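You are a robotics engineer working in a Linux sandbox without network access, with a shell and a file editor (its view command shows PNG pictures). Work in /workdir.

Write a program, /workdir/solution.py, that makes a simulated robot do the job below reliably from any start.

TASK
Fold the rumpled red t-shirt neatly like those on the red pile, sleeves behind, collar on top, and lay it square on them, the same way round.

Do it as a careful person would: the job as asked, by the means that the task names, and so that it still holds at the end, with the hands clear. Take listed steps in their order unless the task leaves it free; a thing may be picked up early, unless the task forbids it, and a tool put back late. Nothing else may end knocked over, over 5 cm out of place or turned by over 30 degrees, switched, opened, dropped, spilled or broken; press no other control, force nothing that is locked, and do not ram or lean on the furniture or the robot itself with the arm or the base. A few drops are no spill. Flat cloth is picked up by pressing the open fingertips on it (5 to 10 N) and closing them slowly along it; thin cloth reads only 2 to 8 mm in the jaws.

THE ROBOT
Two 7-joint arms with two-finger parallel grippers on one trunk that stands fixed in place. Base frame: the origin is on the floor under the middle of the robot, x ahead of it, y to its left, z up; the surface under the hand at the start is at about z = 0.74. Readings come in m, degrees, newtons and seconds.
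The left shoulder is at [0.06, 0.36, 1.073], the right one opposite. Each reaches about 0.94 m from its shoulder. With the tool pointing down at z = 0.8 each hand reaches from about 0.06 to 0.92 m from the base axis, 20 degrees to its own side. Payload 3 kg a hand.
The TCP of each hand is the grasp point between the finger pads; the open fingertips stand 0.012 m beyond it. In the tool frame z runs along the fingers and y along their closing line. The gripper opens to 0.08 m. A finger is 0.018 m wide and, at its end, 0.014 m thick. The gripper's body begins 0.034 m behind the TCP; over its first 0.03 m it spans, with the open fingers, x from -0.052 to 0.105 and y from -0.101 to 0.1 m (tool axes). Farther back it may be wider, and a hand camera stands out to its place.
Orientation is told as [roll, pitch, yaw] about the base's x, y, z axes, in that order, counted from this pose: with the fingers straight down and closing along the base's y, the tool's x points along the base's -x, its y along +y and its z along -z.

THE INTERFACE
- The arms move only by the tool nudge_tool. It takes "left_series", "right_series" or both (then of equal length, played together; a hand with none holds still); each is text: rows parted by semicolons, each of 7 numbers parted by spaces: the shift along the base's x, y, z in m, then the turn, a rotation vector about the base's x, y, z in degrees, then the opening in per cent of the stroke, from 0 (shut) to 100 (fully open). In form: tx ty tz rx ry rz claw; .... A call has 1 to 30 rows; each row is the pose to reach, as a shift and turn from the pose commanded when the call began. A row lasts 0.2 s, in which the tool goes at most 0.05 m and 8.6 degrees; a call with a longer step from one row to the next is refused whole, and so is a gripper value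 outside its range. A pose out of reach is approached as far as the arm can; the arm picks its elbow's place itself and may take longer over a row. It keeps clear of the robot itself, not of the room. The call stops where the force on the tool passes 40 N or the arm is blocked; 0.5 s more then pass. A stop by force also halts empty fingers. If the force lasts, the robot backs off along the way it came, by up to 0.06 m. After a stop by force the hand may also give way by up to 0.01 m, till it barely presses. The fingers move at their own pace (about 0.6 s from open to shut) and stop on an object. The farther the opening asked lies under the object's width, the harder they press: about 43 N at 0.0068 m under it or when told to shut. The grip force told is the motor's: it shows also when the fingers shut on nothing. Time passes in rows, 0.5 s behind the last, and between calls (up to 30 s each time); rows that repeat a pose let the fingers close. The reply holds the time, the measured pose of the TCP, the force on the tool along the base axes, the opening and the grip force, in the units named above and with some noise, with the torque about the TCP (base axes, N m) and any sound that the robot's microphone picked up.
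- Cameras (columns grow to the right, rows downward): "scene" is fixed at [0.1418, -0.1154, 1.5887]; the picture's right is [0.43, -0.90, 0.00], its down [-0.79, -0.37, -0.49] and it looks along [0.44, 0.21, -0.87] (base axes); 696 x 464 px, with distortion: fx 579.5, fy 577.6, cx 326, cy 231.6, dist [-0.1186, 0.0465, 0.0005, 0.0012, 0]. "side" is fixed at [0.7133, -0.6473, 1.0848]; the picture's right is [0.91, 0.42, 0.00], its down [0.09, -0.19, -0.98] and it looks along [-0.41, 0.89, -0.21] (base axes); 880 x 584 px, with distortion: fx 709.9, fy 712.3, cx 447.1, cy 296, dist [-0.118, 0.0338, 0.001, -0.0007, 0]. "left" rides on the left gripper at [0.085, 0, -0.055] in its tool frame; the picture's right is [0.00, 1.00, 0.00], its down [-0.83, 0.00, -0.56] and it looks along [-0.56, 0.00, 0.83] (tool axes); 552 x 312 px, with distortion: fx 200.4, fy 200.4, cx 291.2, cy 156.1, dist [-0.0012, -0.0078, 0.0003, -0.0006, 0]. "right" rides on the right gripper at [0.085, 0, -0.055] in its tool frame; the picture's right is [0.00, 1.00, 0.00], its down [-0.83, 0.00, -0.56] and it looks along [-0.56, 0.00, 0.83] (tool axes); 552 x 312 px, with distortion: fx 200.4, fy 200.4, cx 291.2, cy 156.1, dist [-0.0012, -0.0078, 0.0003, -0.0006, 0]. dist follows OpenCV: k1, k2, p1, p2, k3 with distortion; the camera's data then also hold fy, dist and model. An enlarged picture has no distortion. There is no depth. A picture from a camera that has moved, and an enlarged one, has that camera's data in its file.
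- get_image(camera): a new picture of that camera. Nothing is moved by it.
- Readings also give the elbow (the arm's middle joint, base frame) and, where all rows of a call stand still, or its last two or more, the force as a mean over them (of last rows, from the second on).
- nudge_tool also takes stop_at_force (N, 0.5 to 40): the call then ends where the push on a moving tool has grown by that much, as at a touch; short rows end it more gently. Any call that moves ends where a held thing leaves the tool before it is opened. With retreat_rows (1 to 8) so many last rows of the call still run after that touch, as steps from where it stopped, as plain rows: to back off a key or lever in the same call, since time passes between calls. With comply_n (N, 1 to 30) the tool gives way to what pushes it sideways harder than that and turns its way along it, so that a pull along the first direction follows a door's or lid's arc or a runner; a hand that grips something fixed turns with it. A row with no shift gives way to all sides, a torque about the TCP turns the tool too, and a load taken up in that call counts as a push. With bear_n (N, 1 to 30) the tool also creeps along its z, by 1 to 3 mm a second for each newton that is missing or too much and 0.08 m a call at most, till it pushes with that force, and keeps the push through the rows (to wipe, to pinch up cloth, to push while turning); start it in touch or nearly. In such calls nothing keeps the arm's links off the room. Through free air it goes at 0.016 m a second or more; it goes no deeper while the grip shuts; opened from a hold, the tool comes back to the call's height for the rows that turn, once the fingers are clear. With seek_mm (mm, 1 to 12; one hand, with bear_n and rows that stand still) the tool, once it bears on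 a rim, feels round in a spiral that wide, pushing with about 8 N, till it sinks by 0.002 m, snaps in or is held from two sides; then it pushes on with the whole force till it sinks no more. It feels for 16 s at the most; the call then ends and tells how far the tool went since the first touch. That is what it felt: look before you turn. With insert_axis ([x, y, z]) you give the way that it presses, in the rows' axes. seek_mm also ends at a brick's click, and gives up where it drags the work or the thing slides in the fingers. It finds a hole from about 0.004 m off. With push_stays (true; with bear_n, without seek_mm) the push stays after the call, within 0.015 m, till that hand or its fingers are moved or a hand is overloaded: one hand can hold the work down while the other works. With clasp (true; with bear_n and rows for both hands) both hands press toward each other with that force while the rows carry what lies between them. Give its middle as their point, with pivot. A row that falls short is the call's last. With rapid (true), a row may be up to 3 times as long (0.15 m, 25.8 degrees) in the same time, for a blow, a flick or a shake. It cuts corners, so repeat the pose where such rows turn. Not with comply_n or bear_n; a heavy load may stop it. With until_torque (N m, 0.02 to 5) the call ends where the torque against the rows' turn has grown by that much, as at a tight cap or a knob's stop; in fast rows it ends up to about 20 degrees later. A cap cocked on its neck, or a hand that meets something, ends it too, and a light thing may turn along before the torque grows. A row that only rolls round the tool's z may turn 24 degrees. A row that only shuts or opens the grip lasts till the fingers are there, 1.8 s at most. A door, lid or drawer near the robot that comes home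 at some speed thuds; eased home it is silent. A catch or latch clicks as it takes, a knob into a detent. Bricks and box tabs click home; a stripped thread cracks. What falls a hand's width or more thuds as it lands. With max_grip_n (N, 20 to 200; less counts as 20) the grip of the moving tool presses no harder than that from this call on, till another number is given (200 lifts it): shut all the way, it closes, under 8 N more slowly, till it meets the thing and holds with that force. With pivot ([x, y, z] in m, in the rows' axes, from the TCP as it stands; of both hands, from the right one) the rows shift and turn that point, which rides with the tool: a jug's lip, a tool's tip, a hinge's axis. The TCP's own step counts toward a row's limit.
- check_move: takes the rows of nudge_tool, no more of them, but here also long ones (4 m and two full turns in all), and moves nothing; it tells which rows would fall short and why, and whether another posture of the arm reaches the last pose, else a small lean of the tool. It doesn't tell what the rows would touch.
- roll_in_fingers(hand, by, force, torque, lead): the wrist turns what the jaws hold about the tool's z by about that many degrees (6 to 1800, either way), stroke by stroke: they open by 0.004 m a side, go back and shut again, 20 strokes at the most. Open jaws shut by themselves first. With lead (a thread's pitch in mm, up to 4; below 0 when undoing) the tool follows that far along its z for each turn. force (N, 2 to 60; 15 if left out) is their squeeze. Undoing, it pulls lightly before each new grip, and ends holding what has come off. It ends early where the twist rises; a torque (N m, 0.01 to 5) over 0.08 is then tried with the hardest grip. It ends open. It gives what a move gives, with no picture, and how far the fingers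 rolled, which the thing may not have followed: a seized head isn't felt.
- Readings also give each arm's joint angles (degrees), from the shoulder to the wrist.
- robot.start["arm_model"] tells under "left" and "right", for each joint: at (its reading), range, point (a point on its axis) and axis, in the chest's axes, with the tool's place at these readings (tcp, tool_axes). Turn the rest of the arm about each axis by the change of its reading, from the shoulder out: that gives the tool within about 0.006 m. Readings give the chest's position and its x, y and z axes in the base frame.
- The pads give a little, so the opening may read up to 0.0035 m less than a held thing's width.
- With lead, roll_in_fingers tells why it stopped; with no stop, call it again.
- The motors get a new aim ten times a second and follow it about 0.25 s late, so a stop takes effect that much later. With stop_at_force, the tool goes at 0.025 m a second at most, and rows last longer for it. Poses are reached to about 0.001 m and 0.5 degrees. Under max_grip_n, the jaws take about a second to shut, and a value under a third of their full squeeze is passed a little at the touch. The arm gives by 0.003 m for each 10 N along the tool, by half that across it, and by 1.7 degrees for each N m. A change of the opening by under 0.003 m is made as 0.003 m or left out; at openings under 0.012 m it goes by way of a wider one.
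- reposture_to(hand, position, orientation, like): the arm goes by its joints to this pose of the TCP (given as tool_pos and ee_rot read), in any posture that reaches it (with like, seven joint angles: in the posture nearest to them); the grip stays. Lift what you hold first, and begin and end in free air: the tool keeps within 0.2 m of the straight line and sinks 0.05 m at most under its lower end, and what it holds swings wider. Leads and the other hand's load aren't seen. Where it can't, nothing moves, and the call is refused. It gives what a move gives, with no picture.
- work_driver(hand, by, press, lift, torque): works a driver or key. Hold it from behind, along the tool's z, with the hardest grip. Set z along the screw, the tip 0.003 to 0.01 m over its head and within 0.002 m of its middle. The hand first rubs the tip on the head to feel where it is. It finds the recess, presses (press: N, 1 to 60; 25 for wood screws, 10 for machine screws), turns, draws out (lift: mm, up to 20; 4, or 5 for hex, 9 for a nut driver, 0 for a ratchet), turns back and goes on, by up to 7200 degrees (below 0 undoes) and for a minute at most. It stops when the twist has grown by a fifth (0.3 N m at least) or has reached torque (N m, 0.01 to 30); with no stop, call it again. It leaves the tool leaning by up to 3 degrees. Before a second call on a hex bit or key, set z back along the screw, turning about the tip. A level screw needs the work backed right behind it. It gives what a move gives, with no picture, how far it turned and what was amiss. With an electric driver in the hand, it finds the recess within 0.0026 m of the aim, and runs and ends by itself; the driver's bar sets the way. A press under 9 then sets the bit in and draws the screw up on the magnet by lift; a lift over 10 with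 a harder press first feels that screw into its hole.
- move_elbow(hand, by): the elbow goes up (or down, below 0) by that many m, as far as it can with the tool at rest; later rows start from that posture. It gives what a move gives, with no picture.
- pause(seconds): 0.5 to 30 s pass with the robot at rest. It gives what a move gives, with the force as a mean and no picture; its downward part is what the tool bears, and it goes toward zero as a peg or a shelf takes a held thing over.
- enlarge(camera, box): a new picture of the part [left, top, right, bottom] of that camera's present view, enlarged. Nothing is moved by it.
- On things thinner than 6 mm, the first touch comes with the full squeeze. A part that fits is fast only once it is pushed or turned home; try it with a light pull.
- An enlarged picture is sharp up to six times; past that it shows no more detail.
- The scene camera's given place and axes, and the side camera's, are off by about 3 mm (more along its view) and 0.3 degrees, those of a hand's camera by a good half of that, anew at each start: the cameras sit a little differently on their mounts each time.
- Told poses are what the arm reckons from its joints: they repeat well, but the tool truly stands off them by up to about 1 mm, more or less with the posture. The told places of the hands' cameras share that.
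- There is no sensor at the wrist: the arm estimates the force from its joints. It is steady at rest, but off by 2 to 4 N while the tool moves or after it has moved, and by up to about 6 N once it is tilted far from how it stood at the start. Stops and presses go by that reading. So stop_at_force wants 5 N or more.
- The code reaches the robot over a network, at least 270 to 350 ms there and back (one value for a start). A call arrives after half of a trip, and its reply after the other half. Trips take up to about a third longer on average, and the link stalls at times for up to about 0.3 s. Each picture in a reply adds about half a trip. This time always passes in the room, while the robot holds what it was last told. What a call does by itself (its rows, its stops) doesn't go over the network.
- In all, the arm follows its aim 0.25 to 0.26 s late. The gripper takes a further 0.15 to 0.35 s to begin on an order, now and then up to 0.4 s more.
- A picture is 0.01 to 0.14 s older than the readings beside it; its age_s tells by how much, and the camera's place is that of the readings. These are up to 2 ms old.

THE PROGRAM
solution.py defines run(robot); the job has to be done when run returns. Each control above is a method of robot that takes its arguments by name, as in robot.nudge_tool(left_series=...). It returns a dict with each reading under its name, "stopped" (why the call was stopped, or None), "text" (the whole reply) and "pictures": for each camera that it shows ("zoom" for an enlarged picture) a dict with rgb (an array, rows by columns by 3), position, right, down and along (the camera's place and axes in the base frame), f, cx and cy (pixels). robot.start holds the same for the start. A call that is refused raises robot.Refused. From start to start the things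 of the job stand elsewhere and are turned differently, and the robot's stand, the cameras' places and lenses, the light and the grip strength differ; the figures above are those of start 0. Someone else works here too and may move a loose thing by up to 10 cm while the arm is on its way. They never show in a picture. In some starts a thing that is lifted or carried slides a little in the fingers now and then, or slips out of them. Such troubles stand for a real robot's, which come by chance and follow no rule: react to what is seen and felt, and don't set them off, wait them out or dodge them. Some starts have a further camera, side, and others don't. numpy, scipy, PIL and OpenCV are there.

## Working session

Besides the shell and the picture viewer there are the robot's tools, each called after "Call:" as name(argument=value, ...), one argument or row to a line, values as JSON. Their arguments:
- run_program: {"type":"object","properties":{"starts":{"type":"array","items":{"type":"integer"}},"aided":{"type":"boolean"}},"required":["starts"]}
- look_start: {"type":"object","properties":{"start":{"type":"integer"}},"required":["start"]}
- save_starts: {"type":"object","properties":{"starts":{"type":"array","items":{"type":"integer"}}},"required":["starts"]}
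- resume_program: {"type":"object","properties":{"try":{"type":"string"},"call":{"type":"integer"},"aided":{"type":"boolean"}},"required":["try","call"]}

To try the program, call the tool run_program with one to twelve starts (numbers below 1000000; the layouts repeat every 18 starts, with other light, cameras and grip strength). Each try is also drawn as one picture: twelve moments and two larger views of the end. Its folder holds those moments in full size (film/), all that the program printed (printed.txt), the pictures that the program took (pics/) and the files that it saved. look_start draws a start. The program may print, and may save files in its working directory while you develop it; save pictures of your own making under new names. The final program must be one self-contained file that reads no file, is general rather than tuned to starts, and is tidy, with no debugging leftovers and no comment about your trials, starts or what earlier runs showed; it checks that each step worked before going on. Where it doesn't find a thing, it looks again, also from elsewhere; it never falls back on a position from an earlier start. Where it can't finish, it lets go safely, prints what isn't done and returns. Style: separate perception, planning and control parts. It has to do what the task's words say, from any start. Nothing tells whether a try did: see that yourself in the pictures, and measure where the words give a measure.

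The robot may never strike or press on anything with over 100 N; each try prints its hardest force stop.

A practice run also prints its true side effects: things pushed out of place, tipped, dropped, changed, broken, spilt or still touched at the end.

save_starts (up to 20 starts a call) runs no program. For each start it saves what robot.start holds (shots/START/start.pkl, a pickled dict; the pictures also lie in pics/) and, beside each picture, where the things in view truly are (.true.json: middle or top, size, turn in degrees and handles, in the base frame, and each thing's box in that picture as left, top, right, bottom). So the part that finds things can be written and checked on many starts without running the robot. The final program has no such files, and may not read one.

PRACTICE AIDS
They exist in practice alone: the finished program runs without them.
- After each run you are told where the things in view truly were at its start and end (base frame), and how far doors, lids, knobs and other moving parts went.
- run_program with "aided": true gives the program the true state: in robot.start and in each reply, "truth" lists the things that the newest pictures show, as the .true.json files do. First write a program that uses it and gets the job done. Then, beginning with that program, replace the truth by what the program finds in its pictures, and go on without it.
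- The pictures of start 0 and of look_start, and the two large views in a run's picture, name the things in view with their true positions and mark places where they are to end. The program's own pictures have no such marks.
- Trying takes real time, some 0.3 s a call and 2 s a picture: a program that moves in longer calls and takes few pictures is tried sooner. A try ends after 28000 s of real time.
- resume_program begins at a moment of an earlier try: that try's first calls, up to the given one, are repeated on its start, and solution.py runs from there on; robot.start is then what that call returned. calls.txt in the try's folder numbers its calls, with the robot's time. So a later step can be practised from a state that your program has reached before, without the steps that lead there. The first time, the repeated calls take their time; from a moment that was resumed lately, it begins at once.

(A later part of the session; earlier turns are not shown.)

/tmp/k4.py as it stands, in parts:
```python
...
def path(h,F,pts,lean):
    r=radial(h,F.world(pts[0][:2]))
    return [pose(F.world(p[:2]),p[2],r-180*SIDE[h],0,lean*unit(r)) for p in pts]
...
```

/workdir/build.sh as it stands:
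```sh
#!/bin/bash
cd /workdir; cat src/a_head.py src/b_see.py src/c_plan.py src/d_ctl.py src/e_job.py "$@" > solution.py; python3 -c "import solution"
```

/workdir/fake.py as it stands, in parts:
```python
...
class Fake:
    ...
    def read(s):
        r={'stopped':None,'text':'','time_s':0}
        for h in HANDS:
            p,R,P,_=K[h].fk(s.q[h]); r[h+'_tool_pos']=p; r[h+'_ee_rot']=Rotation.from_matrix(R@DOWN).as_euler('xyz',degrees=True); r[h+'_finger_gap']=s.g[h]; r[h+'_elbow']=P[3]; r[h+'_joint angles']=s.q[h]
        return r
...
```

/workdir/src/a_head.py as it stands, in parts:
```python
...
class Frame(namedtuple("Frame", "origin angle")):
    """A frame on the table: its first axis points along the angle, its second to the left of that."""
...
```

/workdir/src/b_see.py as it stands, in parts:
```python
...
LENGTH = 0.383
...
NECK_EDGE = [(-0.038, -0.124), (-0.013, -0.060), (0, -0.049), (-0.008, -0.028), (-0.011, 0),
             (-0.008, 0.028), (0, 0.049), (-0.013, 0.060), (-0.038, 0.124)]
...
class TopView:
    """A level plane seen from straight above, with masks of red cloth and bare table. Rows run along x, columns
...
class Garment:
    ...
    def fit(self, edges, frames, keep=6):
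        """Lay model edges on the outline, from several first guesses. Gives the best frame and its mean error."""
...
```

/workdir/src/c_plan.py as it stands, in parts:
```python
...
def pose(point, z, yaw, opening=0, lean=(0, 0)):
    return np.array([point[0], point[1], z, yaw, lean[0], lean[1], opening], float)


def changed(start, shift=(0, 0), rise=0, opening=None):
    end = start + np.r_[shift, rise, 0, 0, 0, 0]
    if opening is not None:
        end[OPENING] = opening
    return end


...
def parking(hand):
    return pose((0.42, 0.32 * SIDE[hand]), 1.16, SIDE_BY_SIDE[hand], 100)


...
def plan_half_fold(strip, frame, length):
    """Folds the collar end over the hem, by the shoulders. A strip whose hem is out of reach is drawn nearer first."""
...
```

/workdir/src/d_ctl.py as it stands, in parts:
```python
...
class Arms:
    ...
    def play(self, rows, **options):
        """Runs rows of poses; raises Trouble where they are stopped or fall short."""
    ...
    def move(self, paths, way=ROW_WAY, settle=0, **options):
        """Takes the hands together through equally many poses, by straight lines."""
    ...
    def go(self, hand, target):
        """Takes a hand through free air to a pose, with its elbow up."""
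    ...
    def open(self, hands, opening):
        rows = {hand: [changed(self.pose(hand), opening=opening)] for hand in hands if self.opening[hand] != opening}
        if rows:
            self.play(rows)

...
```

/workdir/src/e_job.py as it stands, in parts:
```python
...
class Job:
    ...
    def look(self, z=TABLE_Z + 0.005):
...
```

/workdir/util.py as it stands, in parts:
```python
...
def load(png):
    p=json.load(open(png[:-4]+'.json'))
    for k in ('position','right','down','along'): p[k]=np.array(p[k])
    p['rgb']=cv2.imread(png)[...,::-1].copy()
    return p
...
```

```bash
cd /workdir; for s in 6 0 4 3 7 9 5 11 14; do echo "== $s"; grep -B4 '^EXC' runs/018_start$s/log.txt | grep -v EXC| cut -c1-260; done; python3 vv.py 4 0.75 '018_start0:L1' '018_start4:L1' '018_start5:L1' '018_start11:L1' '018_start14:L1' '018_start3:L1'  '018_start9:L1' '018_start7:L1' '018_start6:4-' '018_start16:4-'
```

```text
== 6
> find_flat F[(0.313 0.064) 149.4]
> plan_side_fold M[{l:(0.309 -0.167 0.758 -210.648 21.508 -12.744 42.000), r:(0.557 -0.239 0.758 149.352 0.000 -0.000 42.000)} {l:l[(0.313 -0.160 0.789 -210.648 21.508 -12.744 0.000) (0.325 -0.140 0.816 -210.648 21.50
[go] t=142.6 real=666 
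    r 0.557 -0.240 0.847 | 149 -0 0 | F -1 -0 0 | gap 79.9 | el 0.23 -0.34 1.35 | q 1 17 12 135 -7 29 -130
== 0
[fold] t=162.3 real=769 stopped in row 1 (left hand): the arm was blocked; the commanded pose is now the measured one
    l 0.409 0.068 0.759 | -124 1 0 | F -2 -1 2 | gap 1.5 | el 0.34 0.46 1.21 | q -33 58 63 136 -84 49 -31
    r 0.339 -0.045 0.757 | 57 0 0 | F -0 1 2 | gap 2.1 | el 0.19 -0.21 1.33 | q 50 23 -1 150 2 7 -10
    !! ['the left forearm leant on something, up to 39 N', 'stops so far: 1']
== 4
    r 0.296 -0.022 0.758 | 58 0 -0 | F 0 -1 2 | gap 33.8 | el 0.17 -0.20 1.34 | q 58 22 -2 151 4 7 -6
[pinch/take] t=173.3 real=815 
    l 0.370 0.106 0.756 | -122 0 -1 | F 1 -1 7 | gap 0.0 | el 0.21 0.24 1.34 | q 38 22 1 153 -1 5 -82
    r 0.296 -0.022 0.757 | 58 -0 0 | F 0 -1 6 | gap 1.9 | el 0.17 -0.20 1.33 | q 56 22 -1 151 4 7 -6
== 3
    r 0.696 0.025 0.758 | 150 0 0 | F 0 -2 1 | gap 33.7 | el 0.33 -0.20 1.16 | q 29 60 3 72 -4 48 -117
[pinch/take] t=140.3 real=663 
    l 0.505 0.193 0.760 | -210 22 -13 | F -2 1 8 | gap 0.0 | el 0.29 0.30 1.30 | q 14 32 2 149 -12 -26 -183
    r 0.696 0.025 0.755 | 150 0 0 | F 1 -2 5 | gap 2.3 | el 0.33 -0.20 1.16 | q 29 60 3 72 -4 48 -117
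== 7
[fold] t=149.6 real=598 
    l 0.597 0.081 0.834 | -212 21 -13 | F -1 0 0 | gap 3.0 | el 0.27 0.29 1.31 | q 16 29 7 128 -33 -2 -158
    r 0.781 -0.036 0.786 | 178 19 -0 | F 1 2 0 | gap 3.0 | el 0.34 -0.21 1.17 | q 30 59 -6 76 -8 29 -145
    !! ['left hand out of reach, approached as far as the arm can: row 9 (row 9: the arm would meet the other arm; short by 0.012 m and 0.0 degrees)']
== 9
[fold] t=179.0 real=897 
    l 0.535 0.085 0.827 | -211 21 -13 | F -0 1 -1 | gap 2.9 | el 0.24 0.26 1.33 | q 30 24 -6 139 -30 -10 -155
    r 0.752 -0.032 0.791 | 179 25 -1 | F -0 -0 0 | gap 2.3 | el 0.31 -0.19 1.19 | q 36 54 -13 88 -8 18 -140
    !! ['left hand out of reach, approached as far as the arm can: row 10 (row 10: the arm would meet the other arm; short by 0.014 m and 0.0 degrees)']
== 5
    r 0.329 0.019 0.757 | 58 -0 0 | F -2 1 1 | gap 33.9 | el 0.15 -0.16 1.32 | q 71 27 -12 141 24 14 -21
[pinch/take] t=157.4 real=629 
    l 0.401 0.132 0.756 | -122 0 -0 | F 2 0 7 | gap 0.0 | el 0.22 0.25 1.33 | q 33 22 0 151 -2 6 -87
    r 0.329 0.019 0.756 | 58 0 0 | F 0 -0 7 | gap 2.1 | el 0.15 -0.16 1.32 | q 71 27 -12 140 24 14 -21
== 11
    r 0.300 -0.003 0.758 | 57 -0 0 | F -0 1 2 | gap 33.6 | el 0.17 -0.19 1.33 | q 58 23 -2 148 4 9 -4
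[pinch/take] t=208.2 real=1033 
    l 0.377 0.120 0.757 | -123 0 -0 | F -0 -1 6 | gap 0.0 | el 0.21 0.25 1.34 | q 36 21 0 154 -2 5 -84
    r 0.300 -0.003 0.757 | 57 0 0 | F -0 2 7 | gap 2.7 | el 0.17 -0.19 1.33 | q 58 24 -2 148 4 8 -4
== 14
    r 0.347 0.000 0.758 | 63 0 0 | F -2 1 -1 | gap 33.7 | el 0.18 -0.18 1.32 | q 58 26 -5 142 10 12 -20
[pinch/take] t=168.2 real=793 
    l 0.411 0.129 0.756 | -116 0 -0 | F 1 -1 7 | gap 0.0 | el 0.23 0.25 1.33 | q 32 23 1 150 -3 7 -80
    r 0.347 -0.000 0.756 | 63 0 0 | F -2 2 7 | gap 2.2 | el 0.18 -0.18 1.32 | q 58 26 -5 142 10 12 -19
(1075, 1321, 3)
```

View /workdir/view/a.png

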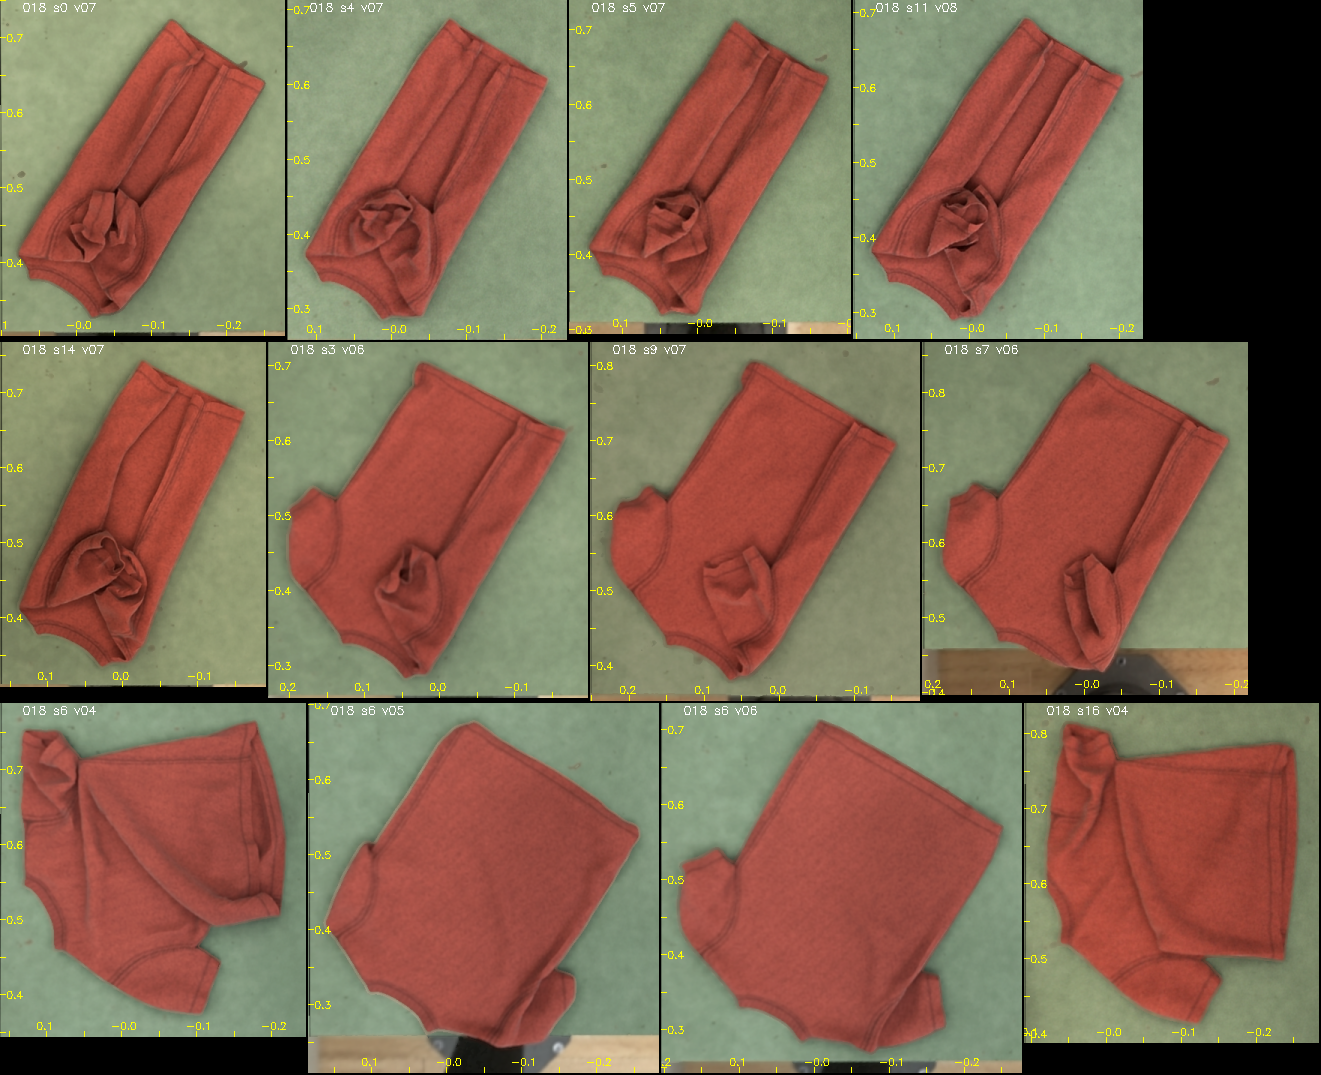

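```bash
cd /workdir && grep -v '^    [lr] \|^\[' runs/018_start16/log.txt | cut -c1-210; grep -A2 'hang_and_lay\]' runs/018_start16/log.txt | cut -c1-150 | tail -24; for s in 0 3 4 5 6 7 9 11 14; do grep -h 'find_site\|find_neck F' runs/018_start$s/log.txt | tr '\n' ' '; echo; done; python3 vv.py 6 0.5 '018_start0:4-5' '018_start3:4-5' '018_start4:4-5' '018_start5:4-5' '018_start7:4-5' '018_start14:4-5' '018_start9:4-6' '018_start11:4-6'
```

```text
> find_site S[0.3125 -0.2700 0.1225]
> detail 1 G((0.579 -0.010) a0.044 p0.0)
> detail 2 G((0.459 0.213) a0.030 p32.7)
> measure_packet P[F[(0.370 0.196) 10.3] 0.1876 0.1683 0.0016]
> detail 3 G((0.578 -0.010) a0.044 p0.0)
> find_flat None
> find_neck None
> find_cuff_and_hem t[C[(0.592 0.141) -155.9 -65.9] C[(0.475 -0.077) -46.4 43.6]]
> plan_side_hang M[{l:(0.584 0.131 0.758 -155.899 0.000 0.000 42.000), r:(0.487 -0.077 0.758 43.606 0.000 0.000 42.000)} {l:l[(0.365 -0.020 1.210 -80.000 0.000 -0.000 0.000) (0.365 -0.020 1.170 -80.000 0.000 -0
> detail 4 G((0.627 -0.087) a0.099 p0.0)
> find_flat None
> find_neck F[(0.487 0.027) 131.7]
> plan_shoulder_hang M[{l:(0.605 0.073 0.758 -178.452 0.000 0.000 42.000), r:(0.428 -0.087 0.758 75.680 3.710 14.534 42.000)} {l:l[(0.772 -0.071 1.130 -120.000 21.392 -12.938 0.000) (0.772 -0.071 1.090 -120.000
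EXC Traceback (most recent call last):
  File "solution.py", line 831, in _lrun
    try: _run(s)
         ~~~~^^^
  File "solution.py", line 762, in run
    shirt, frame = self.flatten()
                   ~~~~~~~~~~~~^^
  File "solution.py", line 747, in flatten
    shirt = self.look()
  File "solution.py", line 712, in look
    raise Trouble("the shirt isn't found")
<run_path>.Trouble: the shirt isn't found

    l 0.368 -0.035 1.206 | -80 0 -0 | F 0 0 0 | gap 2.3 | el 0.05 0.33 1.40 | q 25 -13 25 112 6 80 -32
    r 0.410 -0.289 1.155 | 100 -0 0 | F -1 1 -2 | gap 3.4 | el -0.03 -0.47 1.37 | q 37 -40 -20 140 -13 78 -76
[hang_and_lay] t=42.5 real=200 
    l 0.364 -0.020 1.210 | -80 -0 0 | F 0 -2 1 | gap 2.3 | el 0.04 0.33 1.40 | q 24 -15 24 113 6 81 -33
    r 0.414 -0.303 1.161 | 100 0 -0 | F -2 1 -2 | gap 3.4 | el -0.04 -0.47 1.36 | q 36 -40 -21 140 -14 79 -77
[hang_and_lay] t=48.1 real=240 
    l 0.793 0.055 0.762 | -80 5 -2 | F -1 -1 1 | gap 2.3 | el 0.37 0.25 1.11 | q 17 70 10 55 -12 51 -53
    r 0.755 -0.243 0.762 | 100 -0 0 | F 0 1 -1 | gap 3.4 | el 0.34 -0.25 1.19 | q 27 55 -21 85 25 45 -104
[release/hang_and_lay] t=55.6 real=277 
    l 0.823 0.060 0.852 | -80 9 -4 | F 1 -1 -0 | gap 12.5 | el 0.36 0.26 1.14 | q 15 63 11 54 -12 53 -54
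    r 0.785 -0.239 0.852 | 100 -0 0 | F -1 2 -1 | gap 12.2 | el 0.34 -0.26 1.21 | q 27 51 -24 78 22 56 -102
--
[hang_and_lay] t=80.9 real=348 
    l 0.765 -0.082 1.126 | -120 21 -13 | F -0 -1 -0 | gap 2.6 | el 0.29 0.21 1.25 | q 34 42 -4 56 2 57 -89
    r 0.654 -0.273 1.125 | 60 -1 -0 | F -1 1 -1 | gap 2.1 | el 0.18 -0.34 1.38 | q 6 8 2 101 -0 72 -52
[hang_and_lay] t=82.8 real=360 
    l 0.772 -0.070 1.130 | -120 21 -13 | F -2 -2 -0 | gap 2.6 | el 0.29 0.22 1.25 | q 33 42 -4 56 3 57 -90
    r 0.649 -0.284 1.130 | 60 -0 0 | F -0 1 -1 | gap 2.3 | el 0.17 -0.35 1.38 | q 6 6 2 102 -0 72 -52
[hang_and_lay] t=87.6 real=389 
    l 0.466 0.107 0.762 | -120 -0 -0 | F 1 -1 0 | gap 2.6 | el 0.24 0.24 1.32 | q 36 26 -3 139 6 15 -92
    r 0.343 -0.107 0.762 | 60 0 -0 | F -2 3 -0 | gap 2.3 | el 0.20 -0.25 1.34 | q 35 19 3 156 -14 5 -7
[release/hang_and_lay] t=94.9 real=430 
    l 0.440 0.121 0.852 | -120 -0 -0 | F -1 0 -1 | gap 12.2 | el 0.16 0.29 1.37 | q 36 8 -4 148 2 24 -89
    r 0.316 -0.092 0.852 | 60 0 0 | F -1 1 -1 | gap 12.2 | el 0.11 -0.30 1.39 | q 32 -2 15 162 1 20 -15
> find_site S[0.3100 -0.4775 0.1850] > find_neck F[(0.530 0.055) 123.9] 
> find_site S[0.2650 -0.4050 0.3001] > find_neck F[(0.509 0.116) 118.3] 
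> find_site S[0.2600 -0.3775 0.2300] > find_neck F[(0.507 0.112) 118.4] 
> find_site S[0.3125 -0.2725 0.2503] > find_neck F[(0.561 0.135) 121.2] 
> find_site S[0.2575 -0.4275 0.2526] > find_neck F[(0.508 0.110) 117.0] > find_neck F[(0.293 0.067) 146.3] 
> find_site S[0.4600 -0.2725 0.3010] > find_neck F[(0.612 0.077) 120.5] 
> find_site S[0.3650 -0.2725 0.3209] > find_neck F[(0.609 0.086) 118.6] > find_neck F[(0.410 0.128) 149.6] 
> find_site S[0.2600 -0.4775 0.2641] > find_neck F[(0.503 0.108) 118.6] > find_neck F[(0.305 0.064) 151.7] 
> find_site S[0.3125 -0.2725 0.2575] > find_neck F[(0.545 0.121) 120.5] 
(746, 1402, 3)
```

View /workdir/view/a.png

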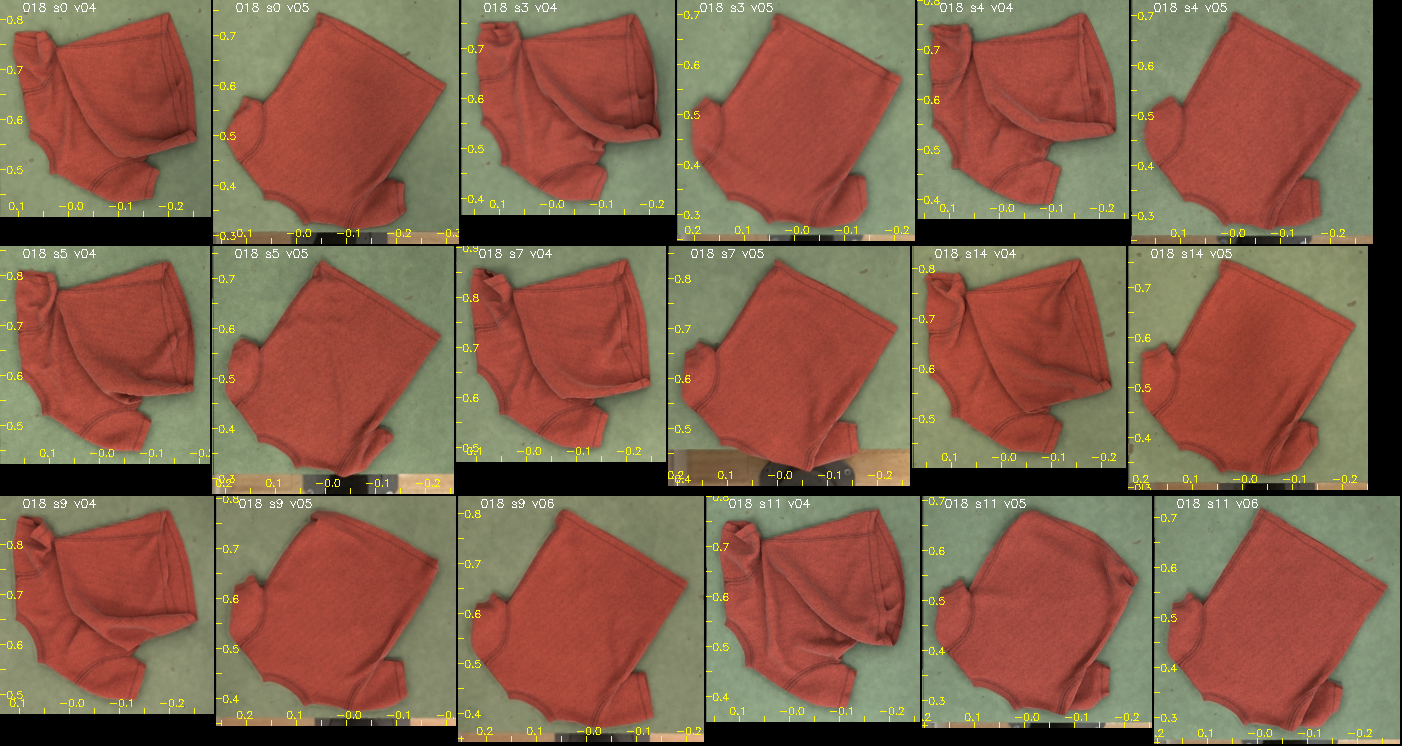

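View /workdir/runs/018_start5/film.png

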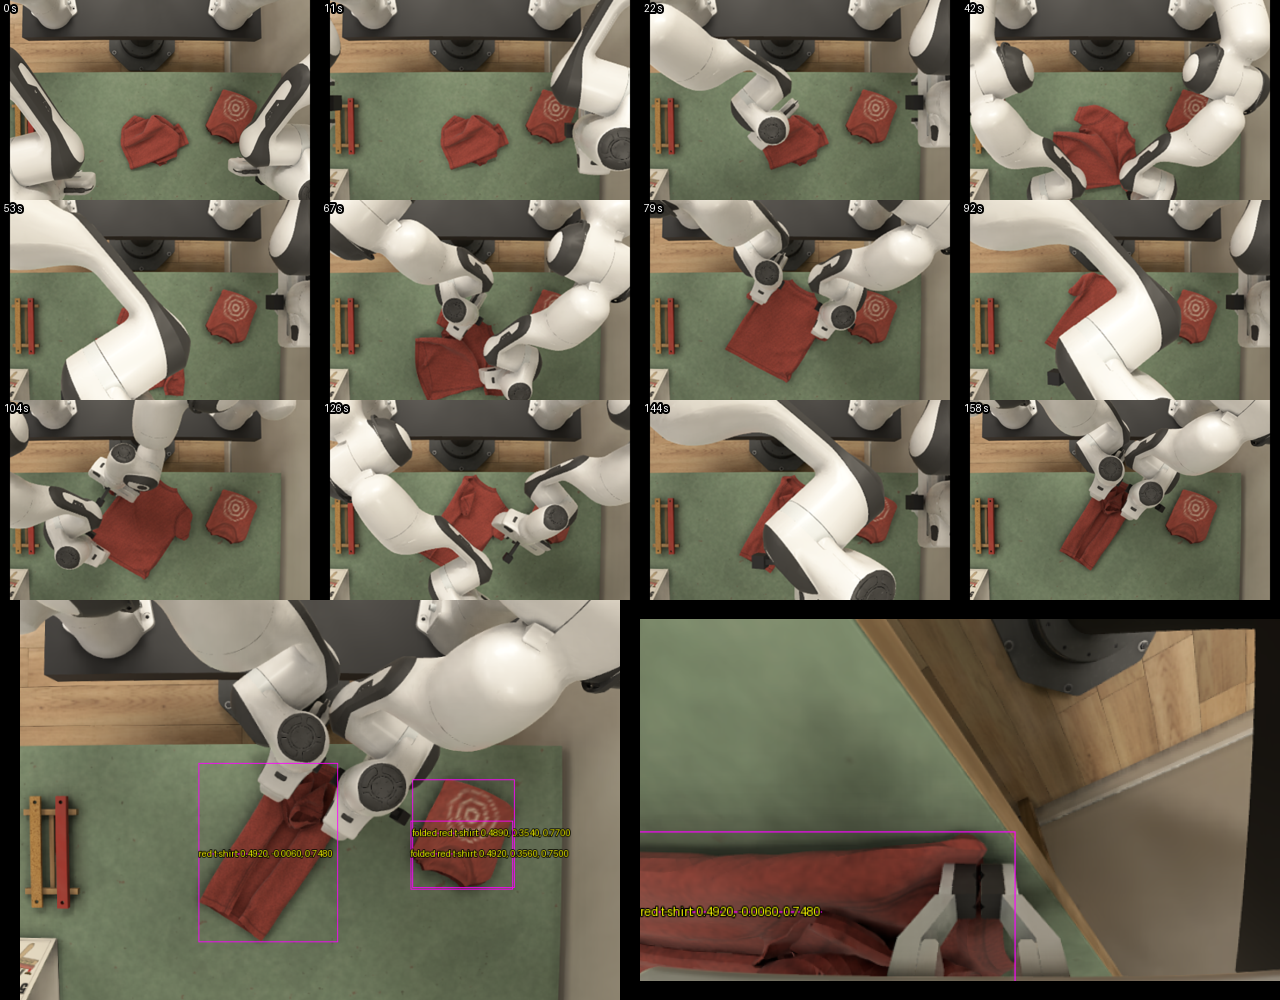

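```bash
cd /workdir && tail -12 runs/018_start5/calls.txt | tr '\n' ';'; cat > /tmp/s1.py <<'E'
import sys; sys.path.insert(0,'/workdir')
exec(open('/workdir/kin.py').read())
from util import load
T=[]
for s in (5,7,9,16,0,3):
    d=f'/workdir/runs/018_start{s}/pics/'; r=sorted(glob.glob(d+'*_right.png'))[1]; l=sorted(glob.glob(d+'*_left.png'))[1]
    v=TopView([load(r),load(l)],0.745,(0.15,-0.7),(1.1,0.7),0.0025); im=v.rgb.copy(); im[~v.table&~v.red]=im[~v.table&~v.red]*0.6+(0,0,100); T.append(im[::-1,::-1].astype(np.uint8))
cv2.imwrite('/workdir/view/a.png',cv2.resize(np.vstack([np.hstack(T[:3]),np.hstack(T[3:])]),None,fx=.8,fy=.8)[...,::-1])
E
python3 /tmp/s1.py
cat > dev/x19.py <<'E'

def run(robot):
    job=Job(robot); arms=job.arms; job.shirt_at=np.array([0.49,0.0]); job.pile_at=np.array([0.49,0.35])
    strip=job.look(); frame,_=strip.fit([NECK_EDGE[1:-1],[(-LENGTH,0.06),(-LENGTH,-0.06)]],[Frame(np.array([0.35,0.08]),150)])
    m=plan_half_fold(strip,frame,0.19); p=m.pinches['left']
    def snap(): arms.robot.enlarge(camera='left',box=[190,150,400,312])
    arms.go('right',parking('right')); arms.go('left',changed(p,rise=0.09)); arms.open(['left'],42); arms.move({'left':[p]},way=0.035); snap()
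    arms.play({'left':[arms.pose('left')]*3},bear_n=7); snap()
    arms.play({'left':[changed(arms.pose('left'),opening=22)]},bear_n=7); snap()
    arms.play({'left':[changed(arms.pose('left'),opening=0)]},bear_n=7); snap()
    arms.move({'left':[changed(arms.pose('left'),rise=0.02)]}); snap()
E
./build.sh dev/dbg.py dev/x19.py
```

```text
67 138.0 s nudge_tool;68 141.0 s reposture_to;69 143.6 s reposture_to;70 145.2 s nudge_tool;71 145.6 s get_image;72 146.0 s get_image;73 146.6 s enlarge;74 149.9 s reposture_to;75 152.2 s reposture_to;76 153.8 s nudge_tool;77 155.3 s nudge_tool;78 157.4 s nudge_tool;
```

View /workdir/view/a.png

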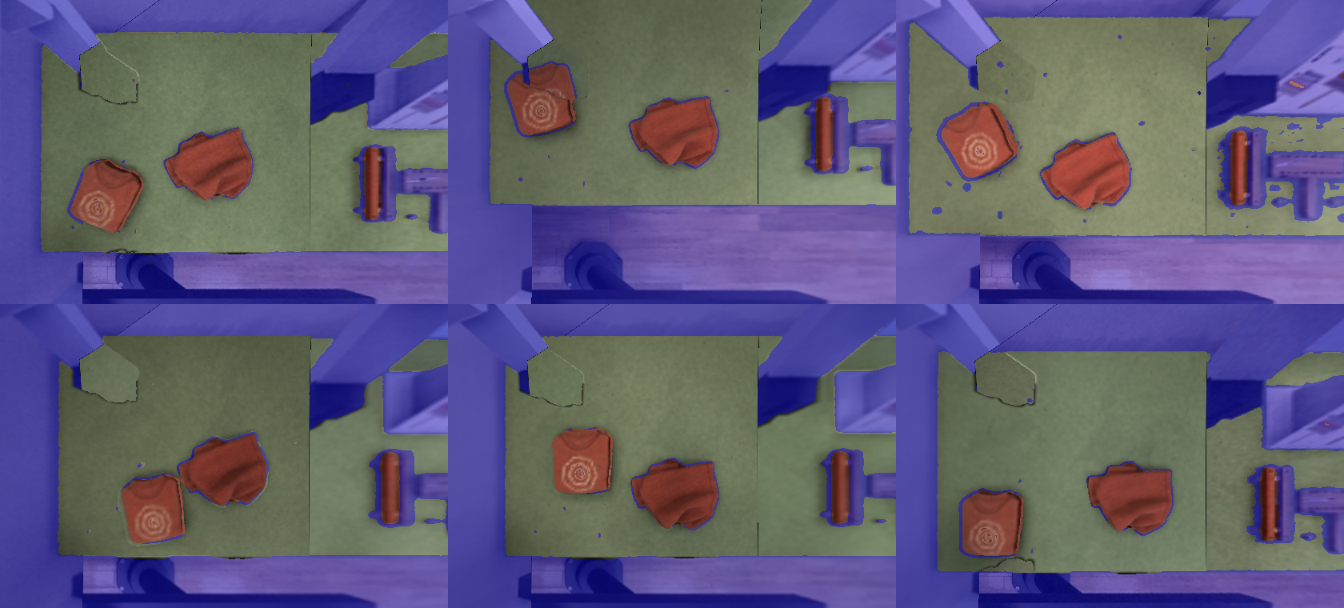

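```bash
cd /workdir && ls && wc -l src/*.py dev/*.py && cat build.sh && cat src/a_head.py
```

```text
build.sh
dev
fake.py
kin.py
last.py
lg.sh
mont.py
ortho.py
pics
pics.py
runs
shots
solution.py
src
start0
tp1.py
tp2.py
util.py
view
vv.py
   67 src/a_head.py
  249 src/b_see.py
  231 src/c_plan.py
  119 src/d_ctl.py
  109 src/e_job.py
   59 dev/dbg.py
   15 dev/e1.py
   29 dev/e10.py
   25 dev/e11.py
   17 dev/e12.py
   16 dev/e13.py
   23 dev/e2.py
   16 dev/e3.py
   38 dev/e4.py
   52 dev/e5.py
   14 dev/e6.py
   50 dev/e7.py
   14 dev/e8.py
   11 dev/e9.py
  153 dev/lib.py
    4 dev/which.py
   36 dev/x18.py
   11 dev/x19.py
 1358 total
#!/bin/bash
cd /workdir; cat src/a_head.py src/b_see.py src/c_plan.py src/d_ctl.py src/e_job.py "$@" > solution.py; python3 -c "import solution"
"""Fold a rumpled t-shirt and lay it on the pile of folded ones.

The shirt is hung up and laid out until it lies flat and face down. Its sides are then folded over its back, its
collar end over its hem, and the left hand carries the packet to the pile. A hand camera checks every step.

Lengths are in metres, angles in degrees, and places in the robot's base frame unless said otherwise.
"""
from collections import namedtuple

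import cv2
import numpy as np
from scipy import ndimage
from scipy.spatial import cKDTree
from scipy.spatial.transform import Rotation

TABLE_Z = 0.74
HANDS = ("left", "right")
SIDE = {"left": 1, "right": -1}
OTHER = {"left": "right", "right": "left"}


# ---------------------------------------------------------------------------------------------------------------------
# Geometry
# ---------------------------------------------------------------------------------------------------------------------

def unit(angle):
    return np.array([np.cos(np.radians(angle)), np.sin(np.radians(angle))])


def heading(vector):
    return np.degrees(np.arctan2(vector[1], vector[0]))


def wrap(angle):
    return (angle + 180) % 360 - 180


def distance(a, b):
    return float(np.linalg.norm(np.subtract(a, b)))


def at(point, z):
    return np.array([point[0], point[1], z])


def sample(corners, step=0.004):
    """Evenly spaced points along a polyline."""
    corners = np.asarray(corners, float)
    along = np.r_[0, np.cumsum(np.linalg.norm(np.diff(corners, axis=0), axis=1))]
    marks = np.linspace(0, along[-1], max(2, round(along[-1] / step) + 1))
    return np.column_stack([np.interp(marks, along, column) for column in corners.T])


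class Frame(namedtuple("Frame", "origin angle")):
    """A frame on the table: its first axis points along the angle, its second to the left of that."""

    @property
    def axes(self):
        return np.array([unit(self.angle), unit(self.angle + 90)])

    def world(self, local):
        return self.origin + np.asarray(local, float) @ self.axes

    def local(self, world):
        return (np.asarray(world, float) - self.origin) @ self.axes.T
```

```bash
cd /workdir && cat src/b_see.py
```

```text
# ---------------------------------------------------------------------------------------------------------------------
# Perception
# ---------------------------------------------------------------------------------------------------------------------

# The flat shirt in its own frame: the origin lies between the two ends of the neck, the first axis points from the hem
# to the collar. Edges run anticlockwise.
LENGTH = 0.383
HALF_WIDTH = 0.147
SHOULDER = np.array([-0.038, 0.124])
NECK_EDGE = [(-0.038, -0.124), (-0.013, -0.060), (0, -0.049), (-0.008, -0.028), (-0.011, 0),
             (-0.008, 0.028), (0, 0.049), (-0.013, 0.060), (-0.038, 0.124)]
HEM_EDGE = [(-LENGTH, HALF_WIDTH), (-LENGTH, -HALF_WIDTH)]
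SIDE_EDGE = {1: [(-0.19, 0.144), (-LENGTH, HALF_WIDTH)], -1: [(-LENGTH, -HALF_WIDTH), (-0.19, -0.144)]}

Edge = namedtuple("Edge", "point outward")
Corner = namedtuple("Corner", "point along inward")
Packet = namedtuple("Packet", "frame length width overhang")
Site = namedtuple("Site", "near right left")


def project(picture, points):
    """Pixels at which a picture shows the given points."""
    offset = points - np.asarray(picture["position"])
    depth = np.maximum(offset @ np.asarray(picture["along"]), 1e-3)
    x, y = offset @ np.asarray(picture["right"]) / depth, offset @ np.asarray(picture["down"]) / depth
    if picture.get("dist") is not None:
        k1, k2, p1, p2, k3 = picture["dist"]
        r2 = np.minimum(x * x + y * y, 3.0)
        gain = 1 + r2 * (k1 + r2 * (k2 + r2 * k3))
        x, y = x * gain + 2 * p1 * x * y + p2 * (r2 + 2 * x * x), y * gain + p1 * (r2 + 2 * y * y) + 2 * p2 * x * y
    return np.stack([picture["cx"] + picture["f"] * x, picture["cy"] + picture.get("fy", picture["f"]) * y], axis=-1)


class TopView:
    """A level plane seen from straight above, with masks of red cloth and bare table. Rows run along x, columns
    along y. Where a picture shows neither cloth nor table, the next one fills in."""

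    def __init__(self, pictures, z, low, high, cell=0.001):
        self.low, self.cell = np.asarray(low, float), cell
        x, y = np.meshgrid(*(np.arange(a, b, cell) for a, b in zip(low, high)), indexing="ij")
        plane = np.stack([x, y, np.full_like(x, z)], axis=-1)
        self.rgb = np.zeros(x.shape + (3,), np.float32)
        self.red, self.table = np.zeros(x.shape, bool), np.zeros(x.shape, bool)
        for picture in pictures:
            pixels = project(picture, plane).astype(np.float32)
            rgb = cv2.remap(np.asarray(picture["rgb"], np.float32), pixels, None, cv2.INTER_LINEAR)
            fresh = ~self.red & ~self.table & (rgb.sum(axis=2) > 0)
            red, table = self.classify(cv2.GaussianBlur(rgb, (0, 0), 1.0))
            self.rgb[fresh] = rgb[fresh]
            self.red |= red & fresh
            self.table |= table & fresh

    @staticmethod
    def classify(rgb):
        r, g, b = np.moveaxis(rgb, -1, 0)
        red = (r > 1.45 * g) & (g - b < 0.36 * (r - b)) & (r > 20)
        table = (g > 1.02 * r) & (g > 1.08 * b) & (g > 20)
        return red, table

    def world(self, cells):
        return self.low + np.asarray(cells, float) * self.cell

    def read(self, layer, points):
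        cells = np.moveaxis((np.asarray(points) - self.low) / self.cell, -1, 0)
        return ndimage.map_coordinates(np.asarray(layer, np.float32), cells.reshape(2, -1), order=1).reshape(cells.shape[1:])

    def garments(self, least_area=0.012):
        labels, _ = ndimage.label(ndimage.binary_fill_holes(ndimage.binary_opening(self.red, iterations=2)))
        areas = np.bincount(labels.ravel()) * self.cell ** 2
        return [Garment(self, labels == k) for k in np.flatnonzero(areas > least_area) if k > 0]


class Garment:
    """One patch of red cloth in a top view. Its outline runs anticlockwise."""
    STEP = 0.002

    def __init__(self, view, mask):
        self.view, self.mask = view, mask
        self.area = mask.sum() * view.cell ** 2
        self.centre = view.world(np.argwhere(mask).mean(axis=0))
        contours, _ = cv2.findContours(mask.astype(np.uint8), cv2.RETR_EXTERNAL, cv2.CHAIN_APPROX_NONE)
        ring = view.world(max(contours, key=len)[:, 0, ::-1])
        if cv2.contourArea(ring.astype(np.float32), oriented=True) < 0:
            ring = ring[::-1]
        ring = ndimage.gaussian_filter1d(ring, 1.5, axis=0, mode="wrap")
        self.outline = sample(np.vstack([ring, ring[:1]]), self.STEP)[:-1]
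        tangents = self.shifted(0.006) - self.shifted(-0.006)
        self.normals = tangents[:, ::-1] * (1, -1) / np.maximum(np.linalg.norm(tangents, axis=1), 1e-6)[:, None]
        ahead, behind = self.shifted(0.016) - self.outline, self.outline - self.shifted(-0.016)
        self.turn = wrap(heading(ahead.T) - heading(behind.T))
        self.tree = cKDTree(self.outline)

    def shifted(self, way):
        return np.roll(self.outline, -round(way / self.STEP), axis=0)

    def stretch(self, index, start, end):
        """Indices of the outline from one way to another, counted from an index."""
        first, last = sorted((round(start / self.STEP), round(end / self.STEP)))
        return (index + np.arange(first, last + 1)) % len(self.outline)

    def edge_near(self, point):
        index = self.tree.query(point)[1]
        return Edge(self.outline[index], heading(self.normals[self.stretch(index, -0.008, 0.008)].mean(axis=0)))

    def bare_share(self):
        """The share of the outline that has bare table beside it."""
        return float(self.view.read(self.view.table, self.outline + 0.012 * self.normals).mean())

    def print_points(self):
        """Where the pale print shows."""
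        r, g, _ = np.moveaxis(cv2.GaussianBlur(self.view.rgb, (0, 0), 1.0), -1, 0)
        inner = ndimage.binary_erosion(self.mask, iterations=round(0.006 / self.view.cell))
        pale = inner & (g > 0.62 * r) & (g > 1.45 * np.median(g[inner])) & ~self.view.table
        return self.view.world(np.argwhere(pale))

    def print_area(self):
        return len(self.print_points()) * self.view.cell ** 2

    def corners(self, least_turn=45):
        """Indices of the outline's sharp, convex corners."""
        peaks = self.turn == ndimage.maximum_filter1d(self.turn, 15, mode="wrap")
        return np.flatnonzero(peaks & (self.turn > least_turn))

    def corner(self, index, sense):
        """A corner with the edge that leaves it anticlockwise (sense 1) or clockwise (sense -1)."""
        along = heading(self.shifted(0.035 * sense)[index] - self.shifted(0.006 * sense)[index])
        return Corner(self.outline[index], along, along + 90 * sense)

    def stitching(self):
        """For each point of the outline, how clearly a dark line of stitches runs beside it."""
        depths = np.arange(0.004, 0.0225, 0.001)
        shade = self.view.read(self.view.rgb[..., 0], self.outline[:, None] - self.normals[:, None] * depths[:, None])
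        shade = ndimage.gaussian_filter(np.log(shade + 5), (2.0, 0.7), mode=("wrap", "nearest"))
        return (np.minimum(shade[:, :-8], shade[:, 8:]) - shade[:, 4:-4]).max(axis=1)

    def fit(self, edges, frames, keep=6):
        """Lay model edges on the outline, from several first guesses. Gives the best frame and its mean error."""
        parts = [sample(edge) for edge in edges]
        points = np.vstack(parts)
        normals = np.vstack([np.gradient(part, axis=0)[:, ::-1] * (1, -1) for part in parts])
        normals /= np.linalg.norm(normals, axis=1)[:, None]

        def match(frame):
            placed = frame.world(points)
            gaps, index = self.tree.query(placed)
            facing = np.sum(self.normals[index] * (normals @ frame.axes), axis=1) > 0.4
            return placed, index, np.where(facing, gaps, np.maximum(gaps, 0.012))

        def error(frame):
            return float(np.minimum(match(frame)[2], 0.015).mean())

        def refine(frame):
            for scale in np.repeat([0.02, 0.01, 0.005], 4):
                placed, index, gaps = match(frame)
                normal, arm = self.normals[index], placed - frame.origin
                slopes = np.column_stack([normal, arm[:, 0] * normal[:, 1] - arm[:, 1] * normal[:, 0]])
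                weighted = slopes.T / (1 + (gaps / scale) ** 2) ** 2
                offsets = np.sum((self.outline[index] - placed) * normal, axis=1)
                step = np.linalg.solve(weighted @ slopes + np.diag([0.1, 0.1, 0.001]), weighted @ offsets)
                frame = Frame(frame.origin + step[:2], wrap(frame.angle + np.degrees(step[2])))
            return frame

        best = min((refine(frame) for frame in sorted(frames, key=error)[:keep]), key=error)
        return best, error(best)

    def neck_guesses(self):
        left, right = self.shifted(0.052)[::3], self.shifted(-0.052)[::3]
        return [Frame((a + b) / 2, heading(a - b) - 90) for a, b in zip(left, right)]


def find_neck(shirt):
    """The shirt's frame as its neck and shoulders give it, or None if they don't show."""
    def centred(frame):
        along, across = frame.local(shirt.centre)
        return -0.21 < along < -0.10 and abs(across) < 0.06

    guesses = [frame for frame in shirt.neck_guesses() if centred(frame)]
    if shirt.area < 0.07 or not guesses:
        return None
    frame, error = shirt.fit([NECK_EDGE], guesses, keep=12)
    return frame if error < 0.0045 and centred(frame) else None


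def find_flat(shirt):
    """The shirt's frame if it lies flat with both sleeves out, else None."""
    frame, error = shirt.fit([NECK_EDGE, HEM_EDGE, *SIDE_EDGE.values()], shirt.neck_guesses())
    across = frame.local(shirt.outline)[:, 1]
    return frame if error < 0.0045 and min(across.max(), -across.min()) > 0.175 else None


def find_cuff_and_hem(shirt):
    """A corner of a cuff and one of the hem, each with the way in which its stitched edge leaves it.

    Both are stitched stretches of the outline between two corners: a cuff is short and straight, the hem long."""
    corners, stitched, count = shirt.corners(), np.clip(shirt.stitching() / 0.05, 0, 1), len(shirt.outline)
    cuffs, hems = [], []
    for first, last in zip(corners, np.roll(corners, -1)):
        way = (last - first) % count * shirt.STEP
        if way < 0.05:
            continue
        chord = distance(shirt.outline[first], shirt.outline[last])
        evidence = stitched[shirt.stretch(first, 0.01, way - 0.01)].mean()
        ends = [(first, 1), (last, -1)]
        if way > 0.12:
            hems.append((evidence * min(way, 0.25), ends))
        else:
            square = sum(min(shirt.turn[index], 80) for index, _ in ends) / 160
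            cuffs.append((0.3 * evidence + square + 4 * chord / way - 15 * abs(chord - 0.088), ends))
    if not cuffs or not hems:
        return None
    cuff_ends, hem_ends = max(cuffs)[1], max(hems)[1]
    middle = np.mean([shirt.outline[index] for index, _ in cuff_ends], axis=0)
    cuff = max(cuff_ends, key=lambda end: distance(shirt.outline[end[0]], shirt.shifted(-0.04 * end[1])[end[0]]))
    hem = min(hem_ends, key=lambda end: distance(shirt.outline[end[0]], middle))
    return shirt.corner(*cuff), shirt.corner(*hem)


def measure_packet(garment):
    """A folded shirt that lies print up: its frame (from the middle of the fold towards the collar) and size."""
    ink = garment.print_points()
    if len(ink) * garment.view.cell ** 2 < 0.0004:
        return None
    centre, _, angle = cv2.minAreaRect(garment.outline.astype(np.float32))
    angle = min(angle + np.arange(0, 360, 90), key=lambda a: unit(a) @ (ink.mean(axis=0) - centre))
    frame = Frame(np.array(centre), angle)
    for _ in range(3):
        local, facing = frame.local(garment.outline), wrap(heading(garment.normals.T) - frame.angle)
        left, right, fold = (np.abs(wrap(facing - side)) < 25 for side in (90, -90, 180))
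        if min(left.sum(), right.sum(), fold.sum()) < 10:
            return None
        twist = np.median(np.r_[facing[left] - 90, facing[right] + 90, wrap(facing[fold] - 180)])
        high, low, back = np.median(local[left, 1]), np.median(local[right, 1]), np.median(local[fold, 0])
        frame = Frame(frame.world((back, (high + low) / 2)), wrap(frame.angle + twist))
    local = frame.local(garment.outline)
    return Packet(frame, local[:, 0].max(), high - low, np.abs(local[:, 1]).max() - (high - low) / 2)


def find_site(view, shirt, pile):
    """The clear part of the table round the shirt."""
    clear = view.table | ndimage.binary_dilation(shirt.mask, iterations=round(0.012 / view.cell))
    x, y = (view.low[k] + view.cell * np.arange(clear.shape[k]) for k in (0, 1))
    rows = clear[:, np.abs(y - shirt.centre[1]) < 0.25].mean(axis=1) > 0.6
    near = x[np.argmax(rows)]
    band = ndimage.binary_closing(clear, iterations=2)[(x > near + 0.03) & (x < near + 0.45)]
    blocked = y[band.mean(axis=0) < 0.9]
    right = max(blocked[blocked < min(shirt.centre[1], 0) - 0.1], default=-0.4)
    return Site(near, right, pile.outline[:, 1].min())
```

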